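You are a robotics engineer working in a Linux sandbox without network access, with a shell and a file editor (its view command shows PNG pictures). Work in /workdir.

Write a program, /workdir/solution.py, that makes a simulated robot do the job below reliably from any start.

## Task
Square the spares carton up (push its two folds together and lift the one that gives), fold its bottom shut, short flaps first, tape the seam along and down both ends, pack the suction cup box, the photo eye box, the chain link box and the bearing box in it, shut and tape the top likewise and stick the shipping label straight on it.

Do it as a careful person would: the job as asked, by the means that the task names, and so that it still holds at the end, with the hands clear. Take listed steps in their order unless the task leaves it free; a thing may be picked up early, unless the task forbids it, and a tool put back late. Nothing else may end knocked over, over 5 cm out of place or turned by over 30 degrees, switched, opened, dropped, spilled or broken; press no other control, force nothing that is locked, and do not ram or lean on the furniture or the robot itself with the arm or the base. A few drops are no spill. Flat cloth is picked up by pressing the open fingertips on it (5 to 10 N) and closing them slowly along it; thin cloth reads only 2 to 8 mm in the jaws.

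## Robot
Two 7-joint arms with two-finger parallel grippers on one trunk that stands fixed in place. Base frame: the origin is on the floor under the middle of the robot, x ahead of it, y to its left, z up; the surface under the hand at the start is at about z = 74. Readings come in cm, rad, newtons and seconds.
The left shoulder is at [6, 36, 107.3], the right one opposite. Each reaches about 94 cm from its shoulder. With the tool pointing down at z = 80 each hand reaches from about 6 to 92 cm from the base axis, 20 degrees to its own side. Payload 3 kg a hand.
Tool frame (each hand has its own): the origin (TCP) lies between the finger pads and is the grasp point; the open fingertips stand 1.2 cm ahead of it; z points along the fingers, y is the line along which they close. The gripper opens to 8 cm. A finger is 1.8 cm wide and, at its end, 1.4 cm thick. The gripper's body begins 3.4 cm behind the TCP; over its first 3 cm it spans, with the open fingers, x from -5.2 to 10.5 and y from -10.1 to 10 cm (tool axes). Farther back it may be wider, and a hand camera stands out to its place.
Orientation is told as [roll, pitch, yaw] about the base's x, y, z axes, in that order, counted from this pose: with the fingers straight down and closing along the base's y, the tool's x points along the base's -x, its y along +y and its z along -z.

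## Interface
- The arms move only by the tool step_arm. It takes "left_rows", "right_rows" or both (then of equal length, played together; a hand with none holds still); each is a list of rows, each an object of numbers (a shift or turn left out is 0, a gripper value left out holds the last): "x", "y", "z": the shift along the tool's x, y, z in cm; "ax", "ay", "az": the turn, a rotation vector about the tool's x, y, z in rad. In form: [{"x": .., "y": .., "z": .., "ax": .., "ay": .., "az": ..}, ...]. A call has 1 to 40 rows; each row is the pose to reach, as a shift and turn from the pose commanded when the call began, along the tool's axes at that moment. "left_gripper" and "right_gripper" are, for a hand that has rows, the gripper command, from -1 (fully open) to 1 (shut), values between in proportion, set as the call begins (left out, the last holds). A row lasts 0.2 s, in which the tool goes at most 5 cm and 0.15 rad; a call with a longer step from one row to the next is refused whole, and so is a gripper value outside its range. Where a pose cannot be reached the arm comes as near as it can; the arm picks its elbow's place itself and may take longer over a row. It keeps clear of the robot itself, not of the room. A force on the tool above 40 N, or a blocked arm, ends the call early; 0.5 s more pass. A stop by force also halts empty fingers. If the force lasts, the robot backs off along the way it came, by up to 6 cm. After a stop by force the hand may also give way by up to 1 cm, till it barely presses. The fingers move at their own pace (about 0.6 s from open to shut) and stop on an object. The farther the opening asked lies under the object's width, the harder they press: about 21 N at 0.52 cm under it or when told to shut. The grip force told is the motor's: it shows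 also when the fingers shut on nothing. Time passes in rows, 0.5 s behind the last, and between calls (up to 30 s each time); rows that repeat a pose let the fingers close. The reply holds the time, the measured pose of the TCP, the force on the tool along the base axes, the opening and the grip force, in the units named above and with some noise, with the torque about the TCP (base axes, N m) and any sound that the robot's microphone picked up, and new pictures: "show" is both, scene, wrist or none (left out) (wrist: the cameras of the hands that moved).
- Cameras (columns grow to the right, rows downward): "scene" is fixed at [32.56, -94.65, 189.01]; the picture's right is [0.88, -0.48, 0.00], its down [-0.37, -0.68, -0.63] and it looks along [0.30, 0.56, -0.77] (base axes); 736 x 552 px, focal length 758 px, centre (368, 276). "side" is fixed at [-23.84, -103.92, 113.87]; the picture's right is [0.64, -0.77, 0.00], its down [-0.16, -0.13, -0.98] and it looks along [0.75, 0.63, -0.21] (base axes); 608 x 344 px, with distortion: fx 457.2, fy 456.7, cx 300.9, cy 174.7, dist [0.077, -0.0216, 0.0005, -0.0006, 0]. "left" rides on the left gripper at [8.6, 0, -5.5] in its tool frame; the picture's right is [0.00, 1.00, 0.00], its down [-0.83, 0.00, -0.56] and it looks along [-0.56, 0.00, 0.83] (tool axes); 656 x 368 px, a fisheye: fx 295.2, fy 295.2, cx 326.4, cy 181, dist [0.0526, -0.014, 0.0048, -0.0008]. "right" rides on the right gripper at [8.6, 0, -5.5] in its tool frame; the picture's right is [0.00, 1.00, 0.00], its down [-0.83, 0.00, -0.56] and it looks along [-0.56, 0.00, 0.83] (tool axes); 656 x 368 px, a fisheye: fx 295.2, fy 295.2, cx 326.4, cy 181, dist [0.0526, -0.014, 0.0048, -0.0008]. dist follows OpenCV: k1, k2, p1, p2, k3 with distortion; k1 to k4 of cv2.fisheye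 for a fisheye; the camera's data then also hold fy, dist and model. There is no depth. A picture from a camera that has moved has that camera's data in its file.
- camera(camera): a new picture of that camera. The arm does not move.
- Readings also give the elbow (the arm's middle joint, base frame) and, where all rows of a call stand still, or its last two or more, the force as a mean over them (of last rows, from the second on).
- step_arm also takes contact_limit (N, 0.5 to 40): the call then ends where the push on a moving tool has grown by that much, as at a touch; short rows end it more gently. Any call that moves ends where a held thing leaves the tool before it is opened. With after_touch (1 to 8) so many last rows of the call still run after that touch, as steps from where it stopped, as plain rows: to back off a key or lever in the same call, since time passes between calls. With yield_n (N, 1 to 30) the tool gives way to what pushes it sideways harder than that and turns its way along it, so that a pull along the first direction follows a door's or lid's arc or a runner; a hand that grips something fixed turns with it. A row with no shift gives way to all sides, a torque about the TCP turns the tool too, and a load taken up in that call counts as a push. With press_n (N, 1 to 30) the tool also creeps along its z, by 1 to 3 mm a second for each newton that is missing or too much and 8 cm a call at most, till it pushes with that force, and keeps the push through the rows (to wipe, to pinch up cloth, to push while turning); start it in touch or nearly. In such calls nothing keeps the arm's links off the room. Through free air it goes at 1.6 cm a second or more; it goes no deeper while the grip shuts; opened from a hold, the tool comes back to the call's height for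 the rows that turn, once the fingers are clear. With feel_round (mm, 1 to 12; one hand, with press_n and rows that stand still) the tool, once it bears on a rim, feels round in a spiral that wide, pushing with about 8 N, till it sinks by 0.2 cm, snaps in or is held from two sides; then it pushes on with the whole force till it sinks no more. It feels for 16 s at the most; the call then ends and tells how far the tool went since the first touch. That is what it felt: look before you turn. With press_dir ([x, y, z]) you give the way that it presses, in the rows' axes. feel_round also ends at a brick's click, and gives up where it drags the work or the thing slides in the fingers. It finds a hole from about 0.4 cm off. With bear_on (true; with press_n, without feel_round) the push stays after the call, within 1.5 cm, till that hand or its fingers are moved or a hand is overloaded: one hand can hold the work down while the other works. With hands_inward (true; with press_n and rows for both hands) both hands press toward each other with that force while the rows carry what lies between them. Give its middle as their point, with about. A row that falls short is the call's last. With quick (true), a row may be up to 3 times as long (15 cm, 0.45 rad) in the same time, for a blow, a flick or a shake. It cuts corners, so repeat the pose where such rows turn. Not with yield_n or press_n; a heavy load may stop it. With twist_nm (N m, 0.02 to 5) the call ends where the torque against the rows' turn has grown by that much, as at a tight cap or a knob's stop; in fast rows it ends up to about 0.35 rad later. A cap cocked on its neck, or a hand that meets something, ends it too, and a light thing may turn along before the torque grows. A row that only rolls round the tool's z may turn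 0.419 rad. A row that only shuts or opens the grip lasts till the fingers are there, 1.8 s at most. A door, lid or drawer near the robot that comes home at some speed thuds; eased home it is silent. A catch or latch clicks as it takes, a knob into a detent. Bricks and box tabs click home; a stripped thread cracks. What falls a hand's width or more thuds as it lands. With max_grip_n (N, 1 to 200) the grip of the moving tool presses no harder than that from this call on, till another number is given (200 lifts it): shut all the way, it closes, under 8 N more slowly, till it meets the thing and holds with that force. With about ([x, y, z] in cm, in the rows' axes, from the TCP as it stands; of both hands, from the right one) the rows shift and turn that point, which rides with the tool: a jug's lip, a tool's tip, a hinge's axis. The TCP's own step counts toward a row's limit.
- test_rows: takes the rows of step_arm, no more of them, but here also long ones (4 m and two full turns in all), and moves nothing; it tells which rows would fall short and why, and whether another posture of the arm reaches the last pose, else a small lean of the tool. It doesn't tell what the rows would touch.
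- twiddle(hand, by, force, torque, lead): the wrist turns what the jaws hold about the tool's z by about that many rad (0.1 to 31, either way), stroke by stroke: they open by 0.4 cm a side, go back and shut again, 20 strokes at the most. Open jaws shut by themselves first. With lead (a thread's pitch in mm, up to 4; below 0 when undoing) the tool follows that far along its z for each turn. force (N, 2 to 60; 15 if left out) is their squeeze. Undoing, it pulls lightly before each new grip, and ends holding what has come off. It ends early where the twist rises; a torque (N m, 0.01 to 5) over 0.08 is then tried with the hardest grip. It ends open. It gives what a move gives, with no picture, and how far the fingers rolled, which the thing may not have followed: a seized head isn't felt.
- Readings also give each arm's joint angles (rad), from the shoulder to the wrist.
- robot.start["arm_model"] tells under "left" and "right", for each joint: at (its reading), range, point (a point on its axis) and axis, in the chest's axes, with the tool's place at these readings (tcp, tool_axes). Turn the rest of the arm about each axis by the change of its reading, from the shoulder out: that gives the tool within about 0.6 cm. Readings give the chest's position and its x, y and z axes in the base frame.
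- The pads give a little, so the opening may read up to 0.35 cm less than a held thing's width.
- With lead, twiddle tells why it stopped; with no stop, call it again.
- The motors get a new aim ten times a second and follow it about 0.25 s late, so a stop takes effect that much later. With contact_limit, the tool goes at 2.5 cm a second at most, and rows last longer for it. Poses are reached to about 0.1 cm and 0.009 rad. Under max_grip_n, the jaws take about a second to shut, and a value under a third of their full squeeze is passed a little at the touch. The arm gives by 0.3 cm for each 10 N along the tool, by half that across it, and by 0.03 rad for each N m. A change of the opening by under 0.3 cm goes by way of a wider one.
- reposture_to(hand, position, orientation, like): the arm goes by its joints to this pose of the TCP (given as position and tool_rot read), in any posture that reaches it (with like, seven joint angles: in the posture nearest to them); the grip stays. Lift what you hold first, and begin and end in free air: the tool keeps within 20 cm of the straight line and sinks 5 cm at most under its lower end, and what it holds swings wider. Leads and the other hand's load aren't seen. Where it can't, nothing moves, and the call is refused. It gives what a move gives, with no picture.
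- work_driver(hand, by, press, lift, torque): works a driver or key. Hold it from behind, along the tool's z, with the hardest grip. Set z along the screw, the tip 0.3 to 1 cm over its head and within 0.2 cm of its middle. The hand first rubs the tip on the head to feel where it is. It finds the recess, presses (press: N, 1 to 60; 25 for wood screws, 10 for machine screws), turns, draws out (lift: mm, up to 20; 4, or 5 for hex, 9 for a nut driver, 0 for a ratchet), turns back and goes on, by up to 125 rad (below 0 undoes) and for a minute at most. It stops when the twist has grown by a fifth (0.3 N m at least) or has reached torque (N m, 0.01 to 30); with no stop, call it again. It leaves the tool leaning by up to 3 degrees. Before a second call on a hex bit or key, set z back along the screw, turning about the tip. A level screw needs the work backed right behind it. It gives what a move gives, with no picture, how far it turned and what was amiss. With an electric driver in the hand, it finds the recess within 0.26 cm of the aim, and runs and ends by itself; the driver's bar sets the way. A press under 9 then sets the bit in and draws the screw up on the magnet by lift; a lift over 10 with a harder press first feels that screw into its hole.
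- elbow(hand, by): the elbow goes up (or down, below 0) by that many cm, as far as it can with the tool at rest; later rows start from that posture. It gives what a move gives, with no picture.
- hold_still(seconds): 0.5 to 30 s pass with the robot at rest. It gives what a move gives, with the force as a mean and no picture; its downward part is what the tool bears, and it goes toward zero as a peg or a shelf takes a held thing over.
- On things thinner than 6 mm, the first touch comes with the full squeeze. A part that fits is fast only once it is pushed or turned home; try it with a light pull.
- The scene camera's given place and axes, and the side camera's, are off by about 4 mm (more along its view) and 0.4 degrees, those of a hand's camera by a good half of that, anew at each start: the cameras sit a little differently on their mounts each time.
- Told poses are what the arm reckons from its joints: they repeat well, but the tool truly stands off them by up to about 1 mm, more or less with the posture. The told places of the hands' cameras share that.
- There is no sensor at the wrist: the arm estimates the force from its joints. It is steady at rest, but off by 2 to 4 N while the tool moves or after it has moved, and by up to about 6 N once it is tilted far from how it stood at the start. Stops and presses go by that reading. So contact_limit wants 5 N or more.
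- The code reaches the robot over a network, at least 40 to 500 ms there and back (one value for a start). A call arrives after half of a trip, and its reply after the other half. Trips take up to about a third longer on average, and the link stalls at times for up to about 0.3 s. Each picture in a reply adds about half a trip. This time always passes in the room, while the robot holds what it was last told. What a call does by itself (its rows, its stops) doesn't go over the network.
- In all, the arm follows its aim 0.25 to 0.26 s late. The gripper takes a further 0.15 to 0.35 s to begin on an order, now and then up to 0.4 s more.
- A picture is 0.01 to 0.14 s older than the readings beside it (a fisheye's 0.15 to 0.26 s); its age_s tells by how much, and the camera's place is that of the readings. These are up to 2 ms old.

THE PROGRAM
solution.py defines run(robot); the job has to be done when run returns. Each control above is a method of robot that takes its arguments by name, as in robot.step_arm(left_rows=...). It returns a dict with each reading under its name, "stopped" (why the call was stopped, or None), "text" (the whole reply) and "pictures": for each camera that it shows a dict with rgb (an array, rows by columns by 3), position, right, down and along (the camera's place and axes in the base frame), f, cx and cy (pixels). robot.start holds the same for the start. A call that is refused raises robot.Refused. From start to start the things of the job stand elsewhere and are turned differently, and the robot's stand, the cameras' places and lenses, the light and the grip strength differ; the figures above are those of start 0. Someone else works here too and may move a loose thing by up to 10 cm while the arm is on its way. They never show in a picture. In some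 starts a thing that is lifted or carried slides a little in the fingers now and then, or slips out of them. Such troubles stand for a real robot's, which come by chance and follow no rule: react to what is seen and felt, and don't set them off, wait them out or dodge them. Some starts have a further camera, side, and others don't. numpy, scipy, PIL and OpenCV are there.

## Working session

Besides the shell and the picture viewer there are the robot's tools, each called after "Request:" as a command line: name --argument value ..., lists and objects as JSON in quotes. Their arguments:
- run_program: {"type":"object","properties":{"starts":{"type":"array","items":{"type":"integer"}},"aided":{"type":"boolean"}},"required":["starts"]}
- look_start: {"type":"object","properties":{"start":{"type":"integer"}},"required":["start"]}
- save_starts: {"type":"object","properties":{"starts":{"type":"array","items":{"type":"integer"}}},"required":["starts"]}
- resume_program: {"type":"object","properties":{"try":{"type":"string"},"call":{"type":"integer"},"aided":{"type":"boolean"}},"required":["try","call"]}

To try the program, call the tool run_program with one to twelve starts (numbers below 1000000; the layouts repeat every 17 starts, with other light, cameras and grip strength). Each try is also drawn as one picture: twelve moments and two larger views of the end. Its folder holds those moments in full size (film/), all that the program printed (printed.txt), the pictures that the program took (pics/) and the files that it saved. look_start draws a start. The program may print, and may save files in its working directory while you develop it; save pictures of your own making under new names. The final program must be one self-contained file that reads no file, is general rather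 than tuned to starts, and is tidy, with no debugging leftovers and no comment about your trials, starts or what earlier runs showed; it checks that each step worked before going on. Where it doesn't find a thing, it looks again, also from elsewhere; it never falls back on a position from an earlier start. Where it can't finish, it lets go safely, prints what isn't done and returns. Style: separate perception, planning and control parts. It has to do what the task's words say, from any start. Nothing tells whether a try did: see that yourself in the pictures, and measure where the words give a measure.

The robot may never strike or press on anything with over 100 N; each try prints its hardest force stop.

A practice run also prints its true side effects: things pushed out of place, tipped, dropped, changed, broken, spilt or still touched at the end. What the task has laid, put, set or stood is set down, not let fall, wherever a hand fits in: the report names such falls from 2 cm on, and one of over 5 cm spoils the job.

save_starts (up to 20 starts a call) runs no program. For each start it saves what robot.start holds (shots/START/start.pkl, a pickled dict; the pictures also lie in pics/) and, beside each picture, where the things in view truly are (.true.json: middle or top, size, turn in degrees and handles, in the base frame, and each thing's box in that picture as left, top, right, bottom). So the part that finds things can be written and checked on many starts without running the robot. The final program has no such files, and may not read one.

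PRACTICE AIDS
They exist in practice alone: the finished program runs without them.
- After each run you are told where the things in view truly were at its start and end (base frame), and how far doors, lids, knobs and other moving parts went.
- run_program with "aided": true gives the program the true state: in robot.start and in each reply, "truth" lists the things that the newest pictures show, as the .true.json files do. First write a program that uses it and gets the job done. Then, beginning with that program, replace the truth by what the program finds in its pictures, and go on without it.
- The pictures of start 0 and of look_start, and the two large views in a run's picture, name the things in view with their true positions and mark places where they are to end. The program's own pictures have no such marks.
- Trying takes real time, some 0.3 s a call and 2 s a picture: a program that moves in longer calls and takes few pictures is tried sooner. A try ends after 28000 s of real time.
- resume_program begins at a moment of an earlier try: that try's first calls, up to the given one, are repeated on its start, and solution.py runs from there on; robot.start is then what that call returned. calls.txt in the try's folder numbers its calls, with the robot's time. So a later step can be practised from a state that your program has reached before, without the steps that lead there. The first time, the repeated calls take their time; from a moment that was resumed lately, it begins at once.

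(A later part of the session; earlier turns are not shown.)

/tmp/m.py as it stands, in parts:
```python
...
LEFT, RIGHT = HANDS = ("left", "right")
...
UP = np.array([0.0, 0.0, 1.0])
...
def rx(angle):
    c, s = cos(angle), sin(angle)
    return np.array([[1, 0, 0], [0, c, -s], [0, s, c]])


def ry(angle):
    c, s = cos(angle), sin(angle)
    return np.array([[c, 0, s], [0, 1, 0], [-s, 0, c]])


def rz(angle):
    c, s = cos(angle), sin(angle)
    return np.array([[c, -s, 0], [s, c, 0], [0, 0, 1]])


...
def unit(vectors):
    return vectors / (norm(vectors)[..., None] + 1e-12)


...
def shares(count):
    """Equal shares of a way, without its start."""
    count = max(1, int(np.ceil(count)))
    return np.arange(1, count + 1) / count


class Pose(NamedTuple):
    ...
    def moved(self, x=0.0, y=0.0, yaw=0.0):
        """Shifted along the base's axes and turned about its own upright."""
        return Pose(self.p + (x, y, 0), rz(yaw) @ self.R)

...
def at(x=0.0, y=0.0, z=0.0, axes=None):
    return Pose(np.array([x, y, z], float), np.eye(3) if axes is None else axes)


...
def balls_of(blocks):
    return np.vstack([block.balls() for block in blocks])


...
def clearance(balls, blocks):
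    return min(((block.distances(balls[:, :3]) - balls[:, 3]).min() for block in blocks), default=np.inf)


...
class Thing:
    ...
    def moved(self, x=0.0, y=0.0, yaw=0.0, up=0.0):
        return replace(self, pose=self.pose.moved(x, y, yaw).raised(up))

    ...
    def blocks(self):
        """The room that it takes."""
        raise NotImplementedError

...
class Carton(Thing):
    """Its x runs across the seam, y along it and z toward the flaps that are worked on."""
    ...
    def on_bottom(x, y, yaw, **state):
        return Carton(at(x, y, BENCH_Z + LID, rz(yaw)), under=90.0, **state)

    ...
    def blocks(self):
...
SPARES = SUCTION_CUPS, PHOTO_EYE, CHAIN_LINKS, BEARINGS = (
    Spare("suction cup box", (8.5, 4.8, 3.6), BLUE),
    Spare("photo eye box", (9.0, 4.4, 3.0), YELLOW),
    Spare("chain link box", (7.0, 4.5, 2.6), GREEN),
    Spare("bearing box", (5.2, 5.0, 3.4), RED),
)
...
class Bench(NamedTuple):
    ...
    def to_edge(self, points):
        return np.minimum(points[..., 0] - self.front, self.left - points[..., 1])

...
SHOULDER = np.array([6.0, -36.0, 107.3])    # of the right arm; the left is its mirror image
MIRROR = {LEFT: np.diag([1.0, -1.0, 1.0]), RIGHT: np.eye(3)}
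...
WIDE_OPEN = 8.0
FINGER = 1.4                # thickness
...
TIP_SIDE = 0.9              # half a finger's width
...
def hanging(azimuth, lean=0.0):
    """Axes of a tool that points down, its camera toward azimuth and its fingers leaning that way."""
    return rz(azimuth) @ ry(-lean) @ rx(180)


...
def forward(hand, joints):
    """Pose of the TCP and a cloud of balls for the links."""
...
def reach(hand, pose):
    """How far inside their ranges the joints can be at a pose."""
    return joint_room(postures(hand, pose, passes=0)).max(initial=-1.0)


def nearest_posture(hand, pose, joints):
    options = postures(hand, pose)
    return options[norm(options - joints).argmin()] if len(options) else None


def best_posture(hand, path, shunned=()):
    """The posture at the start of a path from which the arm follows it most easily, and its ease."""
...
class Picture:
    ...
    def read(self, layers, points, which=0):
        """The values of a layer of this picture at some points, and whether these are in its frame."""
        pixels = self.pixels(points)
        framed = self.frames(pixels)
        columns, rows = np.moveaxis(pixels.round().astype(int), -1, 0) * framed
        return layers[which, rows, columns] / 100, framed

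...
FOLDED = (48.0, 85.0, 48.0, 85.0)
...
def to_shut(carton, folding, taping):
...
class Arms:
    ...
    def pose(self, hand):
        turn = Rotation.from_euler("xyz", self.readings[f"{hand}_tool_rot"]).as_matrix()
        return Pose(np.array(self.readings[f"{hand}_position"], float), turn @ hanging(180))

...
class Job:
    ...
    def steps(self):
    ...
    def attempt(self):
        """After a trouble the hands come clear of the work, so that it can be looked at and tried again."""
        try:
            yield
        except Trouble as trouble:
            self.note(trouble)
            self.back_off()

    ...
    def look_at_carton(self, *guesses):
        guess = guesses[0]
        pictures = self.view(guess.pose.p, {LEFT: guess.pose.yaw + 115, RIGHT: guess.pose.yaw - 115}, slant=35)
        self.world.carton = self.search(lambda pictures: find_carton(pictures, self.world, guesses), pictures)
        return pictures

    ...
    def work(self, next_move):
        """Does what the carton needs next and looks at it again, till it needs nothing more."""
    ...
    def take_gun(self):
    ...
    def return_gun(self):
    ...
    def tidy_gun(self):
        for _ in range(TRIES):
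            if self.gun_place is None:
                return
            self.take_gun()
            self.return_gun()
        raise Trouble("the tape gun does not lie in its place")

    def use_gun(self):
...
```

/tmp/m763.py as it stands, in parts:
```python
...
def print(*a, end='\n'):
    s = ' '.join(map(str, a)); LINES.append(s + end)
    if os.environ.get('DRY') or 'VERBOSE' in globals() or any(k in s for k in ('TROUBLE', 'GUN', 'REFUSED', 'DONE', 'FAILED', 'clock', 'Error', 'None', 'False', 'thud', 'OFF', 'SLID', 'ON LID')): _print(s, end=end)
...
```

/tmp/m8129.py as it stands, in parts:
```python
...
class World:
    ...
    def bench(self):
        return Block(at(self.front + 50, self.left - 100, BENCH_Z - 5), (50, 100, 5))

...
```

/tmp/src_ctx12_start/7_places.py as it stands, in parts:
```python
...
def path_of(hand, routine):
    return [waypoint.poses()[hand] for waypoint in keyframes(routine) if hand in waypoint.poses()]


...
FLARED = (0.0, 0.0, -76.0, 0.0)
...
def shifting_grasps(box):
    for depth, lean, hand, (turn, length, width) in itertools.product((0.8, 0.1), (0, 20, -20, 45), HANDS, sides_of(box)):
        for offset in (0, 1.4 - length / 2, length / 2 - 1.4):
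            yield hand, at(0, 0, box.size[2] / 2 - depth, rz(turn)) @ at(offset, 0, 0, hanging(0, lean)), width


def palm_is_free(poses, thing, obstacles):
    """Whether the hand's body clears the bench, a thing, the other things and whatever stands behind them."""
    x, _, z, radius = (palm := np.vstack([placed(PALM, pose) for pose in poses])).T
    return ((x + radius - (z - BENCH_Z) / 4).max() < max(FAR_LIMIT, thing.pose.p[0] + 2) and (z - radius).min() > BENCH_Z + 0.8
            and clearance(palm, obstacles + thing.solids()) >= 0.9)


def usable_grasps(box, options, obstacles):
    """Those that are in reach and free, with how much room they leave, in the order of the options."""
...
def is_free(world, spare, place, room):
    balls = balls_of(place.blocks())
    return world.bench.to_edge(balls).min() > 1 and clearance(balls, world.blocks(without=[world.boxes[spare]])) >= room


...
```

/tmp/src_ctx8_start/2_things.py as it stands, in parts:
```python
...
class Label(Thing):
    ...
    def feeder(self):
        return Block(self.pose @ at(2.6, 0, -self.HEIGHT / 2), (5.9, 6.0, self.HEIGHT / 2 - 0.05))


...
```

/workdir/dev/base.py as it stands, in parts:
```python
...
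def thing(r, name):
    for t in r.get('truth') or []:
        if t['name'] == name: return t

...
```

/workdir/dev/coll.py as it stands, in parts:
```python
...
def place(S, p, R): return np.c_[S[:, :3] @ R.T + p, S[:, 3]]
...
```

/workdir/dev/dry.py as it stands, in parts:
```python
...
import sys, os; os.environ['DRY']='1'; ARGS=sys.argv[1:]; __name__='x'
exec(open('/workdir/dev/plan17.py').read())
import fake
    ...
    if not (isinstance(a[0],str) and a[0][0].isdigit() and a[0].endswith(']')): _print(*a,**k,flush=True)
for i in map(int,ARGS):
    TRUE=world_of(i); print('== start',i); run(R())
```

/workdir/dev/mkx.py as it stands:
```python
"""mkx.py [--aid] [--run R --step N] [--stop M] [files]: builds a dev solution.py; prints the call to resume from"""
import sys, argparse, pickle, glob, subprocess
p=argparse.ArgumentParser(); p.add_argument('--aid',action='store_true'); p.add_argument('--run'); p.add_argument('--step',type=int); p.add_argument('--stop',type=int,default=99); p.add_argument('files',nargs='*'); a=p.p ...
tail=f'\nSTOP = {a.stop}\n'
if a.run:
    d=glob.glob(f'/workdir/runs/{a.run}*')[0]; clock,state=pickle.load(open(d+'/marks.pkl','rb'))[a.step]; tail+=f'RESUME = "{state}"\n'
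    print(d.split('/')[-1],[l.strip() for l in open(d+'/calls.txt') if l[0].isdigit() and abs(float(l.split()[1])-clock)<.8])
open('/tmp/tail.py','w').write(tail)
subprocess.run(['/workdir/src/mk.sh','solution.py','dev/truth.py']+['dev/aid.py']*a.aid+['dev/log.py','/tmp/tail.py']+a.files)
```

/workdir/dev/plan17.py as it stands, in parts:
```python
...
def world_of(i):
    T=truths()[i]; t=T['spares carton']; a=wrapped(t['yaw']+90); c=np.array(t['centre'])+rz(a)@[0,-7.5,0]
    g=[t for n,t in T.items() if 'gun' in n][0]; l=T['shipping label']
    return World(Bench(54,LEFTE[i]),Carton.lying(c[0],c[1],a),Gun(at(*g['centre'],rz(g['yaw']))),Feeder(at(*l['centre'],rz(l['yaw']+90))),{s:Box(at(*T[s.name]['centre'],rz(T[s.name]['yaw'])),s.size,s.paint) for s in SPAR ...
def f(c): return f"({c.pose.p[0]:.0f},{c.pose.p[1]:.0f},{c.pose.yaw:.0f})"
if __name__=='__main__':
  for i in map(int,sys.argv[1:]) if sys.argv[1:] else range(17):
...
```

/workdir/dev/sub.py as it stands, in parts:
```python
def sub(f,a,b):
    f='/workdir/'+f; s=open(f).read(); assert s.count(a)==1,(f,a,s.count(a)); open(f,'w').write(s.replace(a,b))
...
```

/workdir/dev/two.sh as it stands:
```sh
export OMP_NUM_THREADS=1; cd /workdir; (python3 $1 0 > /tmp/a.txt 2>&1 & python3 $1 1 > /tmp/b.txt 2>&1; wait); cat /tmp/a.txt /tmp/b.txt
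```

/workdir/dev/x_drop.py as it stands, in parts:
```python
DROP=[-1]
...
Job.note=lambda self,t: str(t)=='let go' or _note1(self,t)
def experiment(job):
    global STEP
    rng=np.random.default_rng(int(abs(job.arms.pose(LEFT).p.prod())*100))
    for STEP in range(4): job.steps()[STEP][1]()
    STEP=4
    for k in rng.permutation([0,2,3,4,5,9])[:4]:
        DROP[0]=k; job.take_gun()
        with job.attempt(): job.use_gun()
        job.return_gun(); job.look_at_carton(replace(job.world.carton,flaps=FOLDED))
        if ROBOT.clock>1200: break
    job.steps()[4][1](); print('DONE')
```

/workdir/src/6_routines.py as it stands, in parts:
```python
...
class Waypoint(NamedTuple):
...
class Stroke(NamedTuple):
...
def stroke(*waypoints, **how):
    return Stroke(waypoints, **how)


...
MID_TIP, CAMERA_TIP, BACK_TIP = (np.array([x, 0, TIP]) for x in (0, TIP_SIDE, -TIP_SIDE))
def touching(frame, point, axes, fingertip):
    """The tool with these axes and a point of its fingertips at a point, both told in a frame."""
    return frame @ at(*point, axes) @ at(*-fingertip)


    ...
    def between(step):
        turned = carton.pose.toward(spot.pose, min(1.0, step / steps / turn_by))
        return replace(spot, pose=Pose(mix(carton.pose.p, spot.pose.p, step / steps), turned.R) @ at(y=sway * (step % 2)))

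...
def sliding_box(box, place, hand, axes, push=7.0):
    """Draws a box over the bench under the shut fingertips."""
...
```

View /workdir/runs/057_start36/film.png

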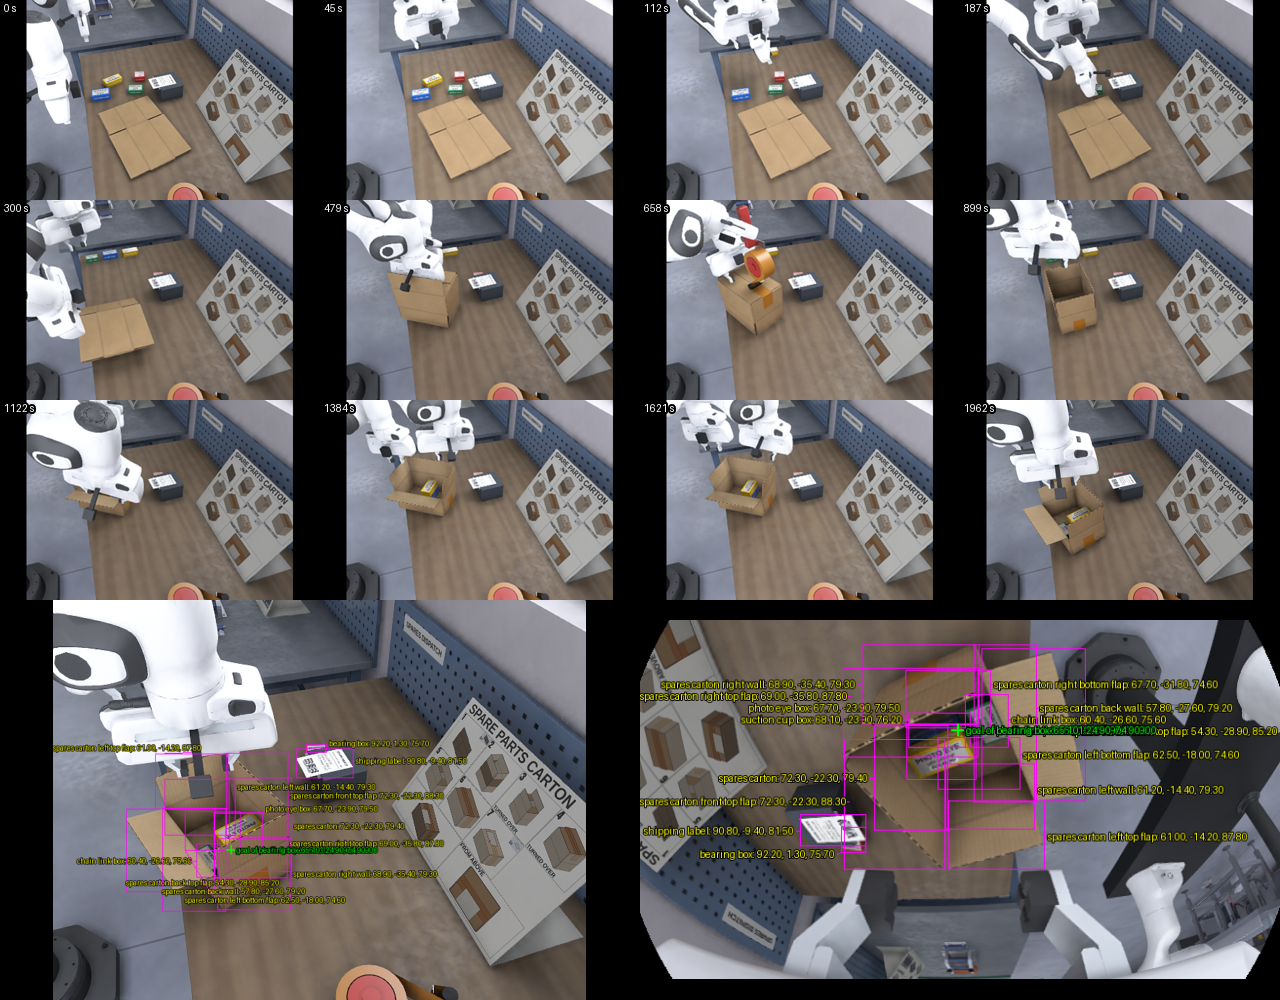

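```bash
cd /workdir; grep -H "held thing left\|SLID\|does not hold\|been moved\|sits badly" runs/05[2567]*/lines.txt | sed 's/runs.//; s/_start/ /; s/.lines.txt: */ /; s/stopped in row//; s/the held thing left the tool/SLIP/; s/TROUBLE//; s/:[0-9]\{4\}//g' | cut -c1-150
```

```text
052 37 [1373]  s11  9 (right hand): SLIP < tape use_gun run_tape roll [ 64. -12.  86.] [ 84. -47.  97.]
052 39 [840]  s6 the left hand does not hold what it should < pack put_in take taking_box [75. 13. 77.] [ 54. -56. 110.]
055 45 [126]  s1  12 (left hand): SLIP < shift set_down setting_box [74. 19. 82.] [ 69. -22. 113.]
055 45 [844]  s4 stopped (right hand): SLIP < return_gun go_to_start go  [ 48.  42. 114.] [ 73. -59.  92.]
055 45 [1580]  s9  7 (left hand): SLIP < pack put_in setting_box [65. 31. 93.] [ 67. -30. 105.]
055 45 [1905]  s11 stopped (right hand): SLIP < tape use_gun go  [ 54.  -8. 110.] [ 73. -50.  84.]
056 36 [127]  s1  14 (left hand): SLIP < shift set_down setting_box [74. 28. 79.] [ 69. -22. 113.]
056 36 [816]  s4 stopped (right hand): SLIP < tape use_gun go  [ 54.  -7. 117.] [ 74. -59. 100.]
056 36 [1074]  s4  8 (right hand): SLIP < return_gun returning_gun [ 48.  42. 114.] [ 71. -70.  80.]
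056 36 [1376]  s6  7 (left hand): SLIP < pack put_in setting_box [66. 31. 91.] [ 54. -56. 110.]
056 37 [126]  s1  9 (left hand): SLIP < shift set_down setting_box [71. 13. 79.] [ 69. -22. 113.]
056 37 [231]  s1  16 (left hand): SLIP < shift set_down setting_box [76. 20. 81.] [ 54. -56. 110.]
056 37 [646]  s4 stopped (right hand): SLIP < tape use_gun go  [ 54.  -8. 117.] [ 82. -52. 104.]
056 37 [907]  s4 the carton has been moved < tape use_gun  [ 64. -12. 109.] [ 84. -47. 109.]
056 37 [924]  s4  9 (right hand): SLIP < return_gun returning_gun [ 63. -11. 112.] [ 80. -68.  80.]
056 37 [1456]  s7  15 (left hand): SLIP < pack put_in setting_box [65. 25. 97.] [ 54. -56. 110.]
056 41 [250]  s1 the bearing box has been moved < shift take approach_box  [ 48.  42. 114.] [ 77. -20.  89.]
056 42 [221]  s1  13 (left hand): SLIP < shift set_down setting_box [71.  2. 82.] [ 54. -56. 110.]
056 42 [706]  s4  1 (right hand): SLIP < tape use_gun run_tape feel [ 64. -12.  94.] [ 82. -45.  96.]
056 49 [269]  s1  7 (left hand): SLIP < shift set_down setting_box [65. 15. 81.] [ 54. -56. 110.]
056 49 [819]  s4 stopped (right hand): SLIP < return_gun go_to_start go  [ 48.  42. 114.] [ 71. -63. 110.]
056 49 [1503]  s11 stopped (right hand): SLIP < tape use_gun go  [ 54.  -8. 110.] [ 76. -54. 108.]
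057 36 [124]  s1 the left hand does not hold what it should < shift take taking_box [83.  5. 77.] [ 69. -22. 113.]
057 36 [731]  s4  1 (right hand): SLIP < return_gun go_to_start returning_gun [ 48.  42. 114.] [ 65. -71.  92.]
057 37 [163]  s1  19 (left hand): SLIP < shift carrying_box [71. 13. 82.] [ 69. -22. 113.]
057 37 [1084]  s8  3 (left hand): SLIP < pack put_in carrying_box [79. 18. 81.] [ 54. -56. 110.]
057 42 [1098]  s7  13 (left hand): SLIP < pack put_in carrying_box [75. 11. 79.] [ 54. -56. 110.]
057 42 [1169]  s7  14 (left hand): SLIP < pack put_in carrying_box [74.  9. 92.] [ 54. -56. 110.]
057 42 [1238]  s7  7 (left hand): SLIP < pack put_in carrying_box [74.  9. 91.] [ 54. -56. 110.]
057 42 [1334]  s7 the photo eye box has been moved < pack put_in take  [80. 26. 90.] [ 54. -56. 110.]
057 42 [1532]  s9  7 (left hand): SLIP < pack put_in carrying_box [73. 19. 79.] [ 54. -56. 110.]
057 51 [164]  s1 the right hand does not hold what it should < shift take taking_box [ 48.  42. 114.] [75. -5. 77.]
```

```bash
cd /workdir; export OMP_NUM_THREADS=1; cat > /tmp/e6.py <<'EOF'
exec(open('/workdir/dev/sub.py').read())
f='src/6_routines.py'
between(f,"def sliding_box(",None,'''def sliding_box(box, place, hand, axes, push=7.0, gap=0.0, lead=-0.6):
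    """Draws a box over the bench under a fingertip, which is set down so far ahead of the box's middle."""
    offset = lead * unit(place.pose.p - box.pose.p)
    lowest = MID_TIP + np.r_[np.clip(-8 * axes[2, :2], -1, 1) * (TIP_SIDE, FINGER + gap / 2), 0]

    def on_top(where, up=0.0, back=0.0):
        tool = touching(at(*where.pose.p + offset), (0, 0, box.size[2] / 2 + up), axes, lowest)
        return Waypoint(**{hand: tool @ at(z=-back)})

    return [stroke(on_top(box, 3, back=9), gap=max(gap, 3.0)),
            stroke(on_top(box, 3), on_top(box, 0.6), gap=gap, speed=8),
            stroke(on_top(box), press=-push * UP, dwell=1.4),
            stroke(on_top(place), press=-push * UP, speed=3),
            stroke(on_top(place, 3), on_top(place, 3, back=9))]
''')
f='src/7_places.py'
between(f,"def with_fingertips(","LIFTS = ",'''def arm_follows(hand, path, obstacles):
    if min(reach(hand, pose) for pose in path) < 0.15:
        return False
    posture, least_ease = best_posture(hand, path)
    return least_ease > 0.12 and all(clearance(forward(hand, nearest_posture(hand, pose, posture))[1], obstacles) > 0.5 for pose in path)


def with_fingertips(work, thing, obstacles):
    """The routine work(hand, axes) for a hand that gets at a thing with as little lean as it can, or None."""
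    leans = ((0, 0), (20, 0), (0, 15), (20, 15), (35, 0), (48, 0), (35, 25), (55, 15), (62, 30))
    for (outward, sideways), side, hand, azimuth in itertools.product(leans, (1, -1), HANDS, range(90, 450, 30)):
        x, y, _ = thing.pose.p - MIRROR[hand] @ SHOULDER
        routine = work(hand, rz(np.degrees(np.arctan2(y, x))) @ ry(-outward) @ rx(side * sideways) @ hanging(azimuth))
        path = path_of(hand, routine)
        if palm_is_free(path, thing, obstacles) and arm_follows(hand, path, obstacles):
            return routine
    return None


def sliding_plan(world, spare):
    """A routine that draws a box to where it can be grasped; None if there is none, or no need."""
    box = world.boxes[spare]
    obstacles = world.blocks(without=[box])
    room = min(0.8, clearance(balls_of(box.blocks()), obstacles) - 0.2)

    def graspable(place):
        return any(found[0] > 0.75 for found in usable_grasps(place, shifting_grasps(box), obstacles))

    def goals():
        for distance, heading in itertools.product((5, 8, 11, 14), (180, 150, 210, 120, 240, 90, 270, 45, 0, 315)):
            way = [box.moved(*distance * share * rz(heading)[:2, 0]) for share in shares(distance / 2)]
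            if all(is_free(world, spare, place, room) for place in way) and graspable(way[-2]):
                yield way[-1]

    at_full_stretch = {"gap": WIDE_OPEN, "lead": min(box.size[:2]) / 2 - 1.3}
    options = itertools.product(({}, at_full_stretch), () if graspable(box) else itertools.islice(goals(), 5))
    return next(filter(None, (with_fingertips(partial(sliding_box, box, goal, **how), box, obstacles) for how, goal in options)), None)


''')
EOF
python3 /tmp/e6.py; cat dev/plan17.py | head -20; cat > dev/cover.py <<'EOF'
"""random moves of up to 10 cm: is there a plan?"""
import sys,time
exec(open('/workdir/dev/plan17.py').read().split("if __name__")[0])
k=int(sys.argv[1]); rng=np.random.default_rng(k); n=dict(grasp=0,slide=0,stretch=0,none=0)
for i in range(k,17,2):
    w0=world_of(i); w0.carton=Carton.on_bottom(65,-25,20,flaps=FLARED)
    for s in SPARES:
        if w0.boxes[s].pose.p[0]<74: continue
        for a in range(0,360,30):
            b=w0.boxes[s].moved(*(9.8*rz(a+rng.uniform(30))[:2,0])); w=replace(w0,boxes={s:b}); ob=w.blocks(without=[b])
            if clearance(balls_of(b.blocks()),ob)<0 or w.bench.to_edge(b.pose.p)<2: continue
            t=time.time()
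            if any(usable_grasps(b,shifting_grasps(b),ob)): r='grasp'
            else: p=sliding_plan(w,s); r='none' if p is None else 'stretch' if p[1].gap else 'slide'
            n[r]+=1
            if r in('none','stretch'): print(i,s.name[:2],b.pose.p[:2].round(),'feeder',w.feeder.pose.p[:2].round(),r,[round(b.pose.distance(at(*MIRROR[h]@SHOULDER))) for h in HANDS],f'{time.time()-t:.0f}s',flush=True)
print(n)
EOF
time bash dev/two.sh dev/cover.py
```

```text
import sys, time; sys.path.insert(0,'/workdir/dev')
import subprocess; subprocess.run(['/workdir/src/mk.sh','/tmp/m.py']); exec(open('/tmp/m.py').read())
from layouts import load
import os, pickle
EDGE={11:58,12:58.5,16:58.5}; LEFTE=[38,44,38,33,33,38,27,27,36,48,38,48,43,33,33,27,48]
def truths():
    if not os.path.exists('/tmp/T.pkl'): pickle.dump([load(i)[1] for i in range(17)],open('/tmp/T.pkl','wb'))
    return pickle.load(open('/tmp/T.pkl','rb'))
def world_of(i):
    T=truths()[i]; t=T['spares carton']; a=wrapped(t['yaw']+90); c=np.array(t['centre'])+rz(a)@[0,-7.5,0]
    g=[t for n,t in T.items() if 'gun' in n][0]; l=T['shipping label']
    return World(Bench(54,LEFTE[i]),Carton.lying(c[0],c[1],a),Gun(at(*g['centre'],rz(g['yaw']))),Feeder(at(*l['centre'],rz(l['yaw']+90))),{s:Box(at(*T[s.name]['centre'],rz(T[s.name]['yaw'])),s.size,s.paint) for s in SPARES})
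def f(c): return f"({c.pose.p[0]:.0f},{c.pose.p[1]:.0f},{c.pose.yaw:.0f})"
if __name__=='__main__':
  for i in map(int,sys.argv[1:]) if sys.argv[1:] else range(17):
    t0=time.time(); w=world_of(i); L=Layout(w); t1=time.time()
    print(i,*[f(getattr(L,k)) for k in 'opening standing folding taping turned packing'.split()],end=' | ')
    for _ in range(14):
        bad=sorted([s for s,b in w.boxes.items() if not well_placed(w,L,s,b)],key=lambda s:-w.boxes[s].pose.p[1])
        if not bad: break
Traceback (most recent call last):
  File "/workdir/dev/cover.py", line 10, in <module>
    b=w0.boxes[s].moved(*(9.8*rz(a+rng.uniform(30))[:2,0])); w=replace(w0,boxes={s:b}); ob=w.blocks(without=[b])
                                   ~~~~~~~~~~~^^^^
  File "numpy/random/_generator.pyx", line 1098, in numpy.random._generator.Generator.uniform
  File "numpy/random/_common.pyx", line 635, in numpy.random._common.cont
  File "numpy/random/_common.pyx", line 433, in numpy.random._common.check_constraint
ValueError: high - low < 0
Traceback (most recent call last):
  File "/workdir/dev/cover.py", line 10, in <module>
    b=w0.boxes[s].moved(*(9.8*rz(a+rng.uniform(30))[:2,0])); w=replace(w0,boxes={s:b}); ob=w.blocks(without=[b])
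                                   ~~~~~~~~~~~^^^^
  File "numpy/random/_generator.pyx", line 1098, in numpy.random._generator.Generator.uniform
  File "numpy/random/_common.pyx", line 635, in numpy.random._common.cont
  File "numpy/random/_common.pyx", line 433, in numpy.random._common.check_constraint
ValueError: high - low < 0
real	0m1.083s
user	0m1.359s
sys	0m0.257s
```

```bash
cd /workdir; export OMP_NUM_THREADS=1; sed -i 's/rng.uniform(30)/rng.uniform(0,30)/' dev/cover.py; time bash dev/two.sh dev/cover.py
```

```text
0 su [ 83. -10.] feeder [89.  1.] none [95, 88] 7s
0 su [84. -9.] feeder [89.  1.] stretch [96, 88] 6s
2 ch [ 75. -13.] feeder [91. -9.] stretch [90, 79] 4s
2 ch [ 82. -13.] feeder [91. -9.] stretch [96, 86] 5s
2 be [93.  7.] feeder [91. -9.] stretch [96, 102] 3s
2 be [93.  3.] feeder [91. -9.] stretch [98, 100] 4s
4 ph [ 87. -10.] feeder [87.  4.] none [98, 91] 5s
6 su [103. -23.] feeder [86. -7.] none [118, 103] 2s
6 su [ 99. -16.] feeder [86. -7.] none [111, 100] 1s
6 su [ 96. -15.] feeder [86. -7.] none [108, 98] 1s
6 su [ 86. -18.] feeder [86. -7.] none [102, 88] 5s
6 su [ 85. -29.] feeder [86. -7.] stretch [107, 85] 4s
6 su [ 96. -34.] feeder [86. -7.] none [119, 95] 5s
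6 su [101. -32.] feeder [86. -7.] none [121, 100] 6s
6 su [103. -26.] feeder [86. -7.] none [120, 103] 3s
6 ch [ 79. -24.] feeder [86. -7.] none [100, 81] 2s
6 ch [ 83. -21.] feeder [86. -7.] none [101, 85] 3s
10 ch [101. -12.] feeder [90.  3.] none [111, 103] 1s
10 ch [83. -6.] feeder [90.  3.] stretch [94, 89] 6s
10 ch [82. -7.] feeder [90.  3.] stretch [94, 88] 8s
10 ch [ 84. -19.] feeder [90.  3.] stretch [101, 86] 8s
10 ch [ 91. -22.] feeder [90.  3.] none [108, 92] 2s
10 ch [ 91. -22.] feeder [90.  3.] none [108, 92] 2s
10 ch [ 99. -18.] feeder [90.  3.] none [112, 100] 1s
10 ch [100. -17.] feeder [90.  3.] none [112, 101] 1s
12 ph [86. -4.] feeder [89. 12.] stretch [95, 92] 5s
12 ph [88.  1.] feeder [89. 12.] stretch [95, 95] 2s
16 ch [95. 24.] feeder [90.  9.] stretch [96, 112] 3s
16 ch [95. 21.] feeder [90.  9.] stretch [96, 111] 3s
{'grasp': 88, 'slide': 11, 'stretch': 13, 'none': 16}
7 su [ 79. -16.] feeder [86. -9.] none [95, 82] 2s
7 ph [90.  5.] feeder [86. -9.] stretch [95, 99] 2s
7 ph [90.  3.] feeder [86. -9.] stretch [96, 98] 2s
7 be [ 98. -19.] feeder [86. -9.] none [112, 99] 2s
7 be [ 78. -19.] feeder [86. -9.] none [96, 81] 3s
7 be [ 78. -21.] feeder [86. -9.] none [97, 80] 3s
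7 be [ 80. -25.] feeder [86. -9.] none [101, 81] 5s
7 be [ 87. -30.] feeder [86. -9.] none [109, 88] 5s
7 be [ 92. -29.] feeder [86. -9.] none [112, 92] 4s
7 be [ 96. -25.] feeder [86. -9.] none [114, 96] 2s
7 be [ 98. -22.] feeder [86. -9.] none [113, 98] 3s
11 be [99. -7.] feeder [89. 13.] none [107, 102] 1s
11 be [98. -6.] feeder [89. 13.] none [106, 102] 1s
11 be [91. -1.] feeder [89. 13.] none [98, 97] 6s
11 be [89. -1.] feeder [89. 13.] stretch [96, 96] 3s
11 be [ 87. -20.] feeder [89. 13.] none [104, 88] 6s
11 be [ 90. -21.] feeder [89. 13.] none [106, 91] 5s
11 be [ 96. -19.] feeder [89. 13.] none [110, 97] 3s
11 be [ 99. -14.] feeder [89. 13.] none [110, 101] 1s
13 su [85. -8.] feeder [87.  2.] none [96, 89] 6s
13 su [ 84. -12.] feeder [87.  2.] none [97, 87] 7s
15 ph [ 74. -12.] feeder [86. -9.] stretch [89, 79] 4s
15 ph [ 79. -13.] feeder [86. -9.] stretch [93, 83] 5s
15 ch [100. -23.] feeder [86. -9.] none [115, 100] 3s
15 ch [ 83. -18.] feeder [86. -9.] none [100, 86] 2s
15 ch [ 81. -22.] feeder [86. -9.] none [100, 83] 3s
15 ch [ 80. -26.] feeder [86. -9.] none [102, 82] 2s
15 ch [ 82. -31.] feeder [86. -9.] none [107, 83] 8s
15 ch [ 87. -35.] feeder [86. -9.] stretch [112, 87] 4s
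15 ch [ 92. -35.] feeder [86. -9.] none [116, 92] 9s
15 ch [ 96. -33.] feeder [86. -9.] none [118, 96] 5s
15 ch [100. -28.] feeder [86. -9.] none [118, 99] 2s
15 be [ 79. -26.] feeder [86. -9.] none [101, 80] 2s
15 be [ 85. -21.] feeder [86. -9.] none [103, 87] 3s
{'grasp': 62, 'slide': 13, 'stretch': 6, 'none': 28}
real	2m17.852s
user	4m22.960s
sys	0m0.125s
```

```bash
cd /workdir; export OMP_NUM_THREADS=1; sed -i 's/w0.carton=Carton.on_bottom(65,-25,20,flaps=FLARED)/w0.carton=Carton.lying(64,-27.5,0)/; s/if r in(.none.,.stretch.):/if r=="none" and min(b.pose.distance(at(*MIRROR[h]@SHOULDER)) for h in HANDS)<99.5:/' dev/cover.py; time bash dev/two.sh dev/cover.py
```

```text
6 su [ 96. -15.] feeder [86. -7.] none [108, 98] 4s
{'grasp': 112, 'slide': 13, 'stretch': 6, 'none': 8}
7 be [ 98. -19.] feeder [86. -9.] none [112, 99] 3s
7 be [ 98. -22.] feeder [86. -9.] none [113, 98] 7s
15 ch [100. -28.] feeder [86. -9.] none [118, 99] 8s
{'grasp': 90, 'slide': 16, 'stretch': 7, 'none': 7}
real	1m55.414s
user	2m58.048s
sys	0m0.132s
```

```bash
cd /workdir; export OMP_NUM_THREADS=1; python3 - <<'EOF'
s=open('/workdir/dev/x_drop.py').read()
s=s[:s.index('def experiment')]+'''_run_tape=Job.run_tape; AFTER=[-1]
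def _rt(self,*a):
    _run_tape(self,*a); DROP[0],AFTER[0]=AFTER[0],-1
Job.run_tape=_rt
def experiment(job):
    global STEP
    rng=np.random.default_rng(int(abs(job.arms.pose(LEFT).p.prod())*100))
    for STEP in range(4): job.steps()[STEP][1]()
    STEP=4
    for k in (9,rng.integers(2,6),9):
        DROP[0]=k; job.take_gun()
        with job.attempt(): job.use_gun()
        job.return_gun(); job.look_at_carton(replace(job.world.carton,flaps=FOLDED))
        job.work(lambda c: to_shut(c,job.layout.folding,job.layout.taping))
        if ROBOT.clock>1100: break
    AFTER[0]=rng.choice([0,0,3,4]); job.steps()[4][1](); job.tidy_gun(); print('DONE')
'''
open('/workdir/dev/x_drop.py','w').write(s)
s=open('/workdir/dev/dry.py').read()
if 'XFILE' not in s: open('/workdir/dev/dry.py','w').write(s.replace("for i in map(int,ARGS):","if os.environ.get('XFILE'): exec(open(os.environ['XFILE']).read())\nfor i in map(int,ARGS):"))
EOF
XFILE=dev/x_drop.py timeout 300 python3 dev/dry.py 7 2>&1 | grep -v "rq7" | tail -12 | cut -c1-200; python3 dev/mkx.py dev/x_drop.py
```

```text
== start 7
[483] GUN [ 79. -74.] h10 a0 take
[524] GUN let go at [ 79. -38.  88.] [-0.5 -0.8  0. ]
[564] GUN [ 79. -74.] h10 a0 take
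[606] GUN let go at [ 79. -38.  88.] [-0.5 -0.8  0. ]
[646] GUN [ 79. -74.] h10 a0 take
[687] GUN let go at [ 79. -38.  88.] [-0.5 -0.8  0. ]
[728] GUN [ 79. -74.] h10 a0 take
[831] GUN let go at [ 58.  -3. 119.] [-0.9  0.3 -0. ]
DONE
clock 857 calls 564 pics 79 real 44 cpu 44 MB 106
```

```bash
cd /workdir; sed -i 's/rng.choice(\[0,0,3,4\])/rng.choice([2,3,3,4])/' dev/x_drop.py; python3 dev/mkx.py dev/x_drop.py
```

```text
(no output)
```

Request:
run_program --starts '[36,52,54,55,57,61,63,66]' --aided true

```text
start 36: the program ran to its end; ended at 1911 s after 909 calls; force stops 2, the hardest at 40 N; side effects: spares gun on the floor; picture: runs/058_start36/film.png
truly, at the start (base frame, cm): spares carton middle [73.5, -22.5, 74.2], turned -78.0 degrees; suction cup box middle [62.0, -3.5, 75.8], turned -5.0 degrees; spares carton inside top [69.1, -23.4, 81.8], turned -78.0 degrees; photo eye box middle [69.1, 6.0, 75.5], turned -162.0 degrees; chain link box middle [78.8, -4.2, 75.3], turned -15.0 degrees; bearing box middle [83.1, 5.0, 75.7], turned -12.0 degrees; shipping label middle [90.8, -9.4, 81.5], turned -88.0 degrees; spares carton back bottom flap middle [67.9, -39.0, 75.1], turned to 0.0 degrees (shut 90.0, open 0.0); spares carton right bottom flap middle [69.0, -42.4, 74.4], turned to -0.0 degrees (shut 90.0, open 0.0); spares carton front bottom flap middle [64.8, -24.4, 74.2], turned to 0.0 degrees (shut 90.0, open 0.0); spares carton left bottom flap middle [64.5, -20.8, 74.8], turned to 0.0 degrees (shut 90.0, open 0.0); spares carton back wall middle [76.6, -37.2, 75.1], turned to 178.0 degrees (shut 90.0, open 0.0); spares carton right wall middle [77.3, -40.6, 74.4], turned to 2.0 degrees (shut 90.0, open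 0.0); spares carton left wall middle [72.8, -19.1, 74.8], turned to 2.0 degrees (shut 90.0, open 0.0); spares carton back top flap middle [85.3, -35.3, 75.1], turned to 0.0 degrees (shut 90.0, open 0.0); spares carton right top flap middle [85.6, -38.9, 74.4], turned to -0.0 degrees (shut 90.0, open 0.0)
truly, at the end (base frame, cm): spares carton middle [59.4, -20.1, 86.6], turned -60.0 degrees; suction cup box middle [64.7, 27.5, 75.8], turned -1.0 degrees; spares carton inside top [66.0, -16.3, 91.1], turned -60.0 degrees; photo eye box middle [83.6, 31.0, 75.5], turned -179.0 degrees; chain link box middle [79.0, 23.5, 75.3], turned 0.0 degrees; bearing box middle [72.9, 31.0, 75.7], turned 1.0 degrees; shipping label middle [90.8, -9.4, 81.5], turned -88.0 degrees; spares carton right bottom flap middle [69.7, -22.7, 91.3], turned to 90.0 degrees (shut 90.0, open 0.0); spares carton front bottom flap middle [62.7, -18.2, 91.7], turned to 90.3 degrees (shut 90.0, open 0.0); spares carton back bottom flap middle [69.4, -14.3, 91.7], turned to 90.3 degrees (shut 90.0, open 0.0); spares carton right wall middle [71.6, -26.0, 86.6], turned to 89.9 degrees (shut 90.0, open 0.0); spares carton left bottom flap middle [62.4, -9.9, 91.3], turned to 90.0 degrees (shut 90.0, open 0.0); spares carton back wall middle [72.7, -12.4, 86.6], turned to 90.1 degrees (shut 90.0, open 0.0); spares carton right top flap middle [71.6, -25.9, 78.2], turned to 1.3 degrees (shut 90.0, open 0.0); spares carton left wall middle [60.5, -6.6, 86.6], turned to 89.9 degrees (shut 90.0, open 0.0); spares carton front top flap middle [59.5, -20.1, 77.8], turned to 1.0 degrees (shut 90.0, open 0.0)
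truly, parts that move: spares carton back bottom flap turns from 90 (shut) to 0 (open) degrees: 0 at the start, -9.6 to 90.3 on the way, 90.3 at the end; spares carton right bottom flap turns from 90 (shut) to 0 (open) degrees: -0 at the start, -5.3 to 122.6 on the way, 90 at the end; spares carton front bottom flap turns from 90 (shut) to 0 (open) degrees: 0 at the start, -1.4 to 90.3 on the way, 90.3 at the end; spares carton left bottom flap turns from 90 (shut) to 0 (open) degrees: 0 at the start, -4.7 to 121.7 on the way, 90 at the end; spares carton back wall turns from 90 (shut) to 0 (open) degrees: 178 at the start, 45 to 178 on the way, 90.1 at the end; spares carton right wall turns from 90 (shut) to 0 (open) degrees: 2 at the start, 2 to 135 on the way, 89.9 at the end; spares carton left wall turns from 90 (shut) to 0 (open) degrees: 2 at the start, 2 to 135 on the way, 89.9 at the end; spares carton back top flap turns from 90 (shut) to 0 (open) degrees: 0 at the start, -0.2 to 2.1 on the way, 0.8 at the end
  [162] TROUBLE s1 stopped in row 28 (left hand): the held thing left the tool < shift:2366 carrying_box:1454 [64. 31. 79.] [ 69. -22. 113.]
  [191] TROUBLE s1 the left hand does not hold what it should < shift:2365 take:2353 taking_box:1449 [79. -4. 76.] [ 69. -22. 113.]
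[584] GUN [ 81. -64.] h15 a0 take
[647] GUN let go at [ 79. -38.  88.] [-0.5 -0.8  0. ]
[703] GUN [ 81. -46.] h146 a3 topple
[742] GUN [ 88. -36.] h130 a0 slide
[772] GUN [ 79. -38.] h133 a0 slide
[804] GUN [ 70. -40.] h133 a0 relay
[865] GUN [ 68. -56.] h-30 a0 take
[894] GUN let go at [ 74. -44.  98.] [-0.2 -0.4  0.9]
[982] GUN [ 73. -59.] h82 a0 relay
  [1006] TROUBLE s4 stopped in row 12 (right hand): the held thing left the tool < take_gun:2458 relaying_gun:1363 [ 54.  -8. 117.] [ 73. -73.  88.]
[1025] GUN [ 74. -60.] h91 a0 slide
[1059] GUN [ 69. -52.] h91 a0 relay
[1120] GUN [ 68. -56.] h-30 a0 take
[1184] GUN let go at [ 79. -38.  88.] [-0.5 -0.8  0. ]
[1240] GUN [ 80. -45.] h145 a3 topple
[1281] GUN [ 87. -37.] h123 a0 slide
[1314] GUN [ 78. -38.] h126 a0 slide
  [1332] TROUBLE s4 stopped in row 3 (right hand): the force on the tool passed its limit at 40 N (the readings are from after the < take_gun:2458 sliding_box:1478 [ 54.  -7. 117.] [ 79. -38.  81.]
[1347] GUN [ 78. -38.] h126 a0 slide
  [1364] TROUBLE s4 stopped in row 3 (right hand): the force on the tool passed its limit at 40 N (the readings are from after the < take_gun:2458 sliding_box:1478 [ 54.  -7. 117.] [ 79. -38.  81.]
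[1378] GUN [ 78. -38.] h126 a0 slide
[1411] GUN [ 69. -40.] h125 a0 relay
[1471] GUN [ 68. -56.] h-30 a0 take
  [1522] track_carton None 
  [1522] TROUBLE s4 the carton has been moved < tape:2441 use_gun:2501  [ 64. -12. 109.] [ 83. -46. 109.]
  [1572] is_taped False [0.   0.95 0.  ]
[1636] GUN [ 81. -64.] h15 a0 take
[1800] GUN let go at [ 44.   5. 101.] [-0.7 -0.   0.7]
  [1802] heard thud, thud
  [1818] find_gun None  5s
  [1851] find_gun None  6s
  [1904] find_gun None 
  [1904] TROUBLE s4 a thing is not to be seen < experiment:2809 tape:2442 return_gun:2470  [ 48.  42. 114.] [ 68. -27. 104.]
FAILED clock 1910 calls 909 pics 124 real 2692 cpu 343 MB 383

start 52: the program ran to its end; ended at 1654 s after 724 calls; force stops 1, the hardest at 41 N; side effects: spares gun on the floor; picture: runs/058_start52/film.png
truly, at the start (base frame, cm): spares carton middle [67.5, -17.2, 74.2], turned -92.0 degrees; suction cup box middle [62.2, 8.7, 75.8], turned 61.0 degrees; spares carton inside top [63.1, -17.1, 81.8], turned -92.0 degrees; photo eye box middle [61.5, 30.3, 75.5], turned 2.0 degrees; chain link box middle [71.8, 13.5, 75.3], turned -84.0 degrees; bearing box middle [72.2, 24.8, 75.7], turned -92.0 degrees; shipping label middle [85.3, 0.4, 81.5], turned -98.0 degrees; spares carton back bottom flap middle [58.1, -31.9, 75.1], turned to 0.0 degrees (shut 90.0, open 0.0); spares carton right bottom flap middle [58.4, -35.4, 74.4], turned to -0.0 degrees (shut 90.0, open 0.0); spares carton back wall middle [67.0, -32.2, 75.1], turned to 178.0 degrees (shut 90.0, open 0.0); spares carton right wall middle [66.8, -35.7, 74.4], turned to 2.0 degrees (shut 90.0, open 0.0); spares carton front bottom flap middle [58.6, -16.9, 74.2], turned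 to 0.0 degrees (shut 90.0, open 0.0); spares carton left bottom flap middle [59.1, -13.4, 74.8], turned to 0.0 degrees (shut 90.0, open 0.0); spares carton back top flap middle [75.8, -32.5, 75.1], turned to 0.0 degrees (shut 90.0, open 0.0); spares carton left wall middle [67.6, -13.7, 74.8], turned to 2.0 degrees (shut 90.0, open 0.0); spares carton right top flap middle [75.3, -36.0, 74.4], turned to -0.0 degrees (shut 90.0, open 0.0)
truly, at the end (base frame, cm): spares carton middle [58.8, -19.0, 86.6], turned -60.0 degrees; suction cup box middle [80.9, 31.0, 75.8], turned 0.0 degrees; spares carton inside top [65.4, -15.2, 91.1], turned -60.0 degrees; photo eye box middle [61.5, 30.3, 75.5], turned 2.0 degrees; chain link box middle [71.8, 13.5, 75.3], turned -84.0 degrees; bearing box middle [72.2, 24.8, 75.7], turned -92.0 degrees; shipping label middle [85.3, 0.4, 81.5], turned -98.0 degrees; spares carton right bottom flap middle [69.1, -21.6, 91.3], turned to 90.0 degrees (shut 90.0, open 0.0); spares carton front bottom flap middle [62.1, -17.1, 91.7], turned to 90.3 degrees (shut 90.0, open 0.0); spares carton back bottom flap middle [68.8, -13.3, 91.7], turned to 90.3 degrees (shut 90.0, open 0.0); spares carton right wall middle [71.0, -24.9, 86.6], turned to 89.9 degrees (shut 90.0, open 0.0); spares carton left bottom flap middle [61.8, -8.8, 91.3], turned to 90.0 degrees (shut 90.0, open 0.0); spares carton back wall middle [72.1, -11.4, 86.6], turned to 90.1 degrees (shut 90.0, open 0.0); spares carton right top flap middle [70.9, -24.8, 78.2], turned to 1.3 degrees (shut 90.0, open 0.0); spares carton left wall middle [59.9, -5.5, 86.6], turned to 89.9 degrees (shut 90.0, open 0.0); spares carton front top flap middle [58.8, -19.0, 77.8], turned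 to 0.8 degrees (shut 90.0, open 0.0)
truly, parts that move: spares carton back bottom flap turns from 90 (shut) to 0 (open) degrees: 0 at the start, -9.8 to 90.3 on the way, 90.3 at the end; spares carton right bottom flap turns from 90 (shut) to 0 (open) degrees: -0 at the start, -5.2 to 120.1 on the way, 90 at the end; spares carton back wall turns from 90 (shut) to 0 (open) degrees: 178 at the start, 45 to 178 on the way, 90.1 at the end; spares carton right wall turns from 90 (shut) to 0 (open) degrees: 2 at the start, 2 to 135 on the way, 89.9 at the end; spares carton front bottom flap turns from 90 (shut) to 0 (open) degrees: 0 at the start, -6.1 to 90.3 on the way, 90.3 at the end; spares carton left bottom flap turns from 90 (shut) to 0 (open) degrees: 0 at the start, -4.5 to 121 on the way, 90 at the end; spares carton back top flap turns from 90 (shut) to 0 (open) degrees: 0 at the start, -0.1 to 1.6 on the way, 0.7 at the end; spares carton left wall turns from 90 (shut) to 0 (open) degrees: 2 at the start, 2 to 135 on the way, 89.9 at the end
  [100] TROUBLE s1 the left hand does not hold what it should < shift:2365 take:2353 taking_box:1449 [61.  6. 77.] [ 69. -22. 113.]
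  [367] TROUBLE s3 stopped in row 22 (right hand): the force on the tool passed its limit at 41 N (the readings are from after th < work:2316 folding_short_flaps:1236 [57. -5. 94.] [ 74. -22.  94.]
[576] GUN [ 80. -50.] h21 a0 take
[638] GUN let go at [ 79. -38.  88.] [-0.5 -0.8  0. ]
[695] GUN [ 80. -46.] h134 a3 topple
[730] GUN [ 75. -51.] h141 a3 topple
[771] GUN [ 67. -64.] h180 a1 slide
  [807] find_gun G(63.3,-60.8,76.9,-2) e0.4 roller[ 0.4 -0.2 -0.7] OFF
[807] GUN [ 60. -60.] h178 a1 relay
[866] GUN [ 69. -57.] h-28 a0 take
[901] GUN let go at [ 72. -39. 111.] [-0.4 -0.6  0.7]
  [903] heard thud
[956] GUN [ 75. -47.] h33 a1 relay
[1026] GUN [ 68. -56.] h-30 a0 take
[1095] GUN let go at [ 78. -38.  88.] [-0.5 -0.8 -0. ]
[1157] GUN [ 80. -45.] h147 a3 topple
[1202] GUN [ 74. -59.] h179 a1 slide
[1237] GUN [ 66. -57.] h179 a1 slide
[1274] GUN [ 57. -55.] h178 a1 relay
[1332] GUN [ 68. -56.] h-30 a0 take
[1511] GUN let go at [ 64.  11. 115.] [-0.   0.5  0.9]
  [1513] heard thud, thud, thud, thud
  [1530] find_gun None  7s
  [1568] find_gun None  11s
  [1631] find_gun None  17s
  [1631] TROUBLE s4 a thing is not to be seen < experiment:2809 tape:2442 return_gun:2470  [ 48.  42. 114.] [ 68. -27. 104.]
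FAILED clock 1654 calls 724 pics 98 real 2287 cpu 290 MB 373

start 54: the program ran to its end; ended at 2159 s after 1102 calls; force stops 0; side effects: spares gun on the floor; picture: runs/058_start54/film.png
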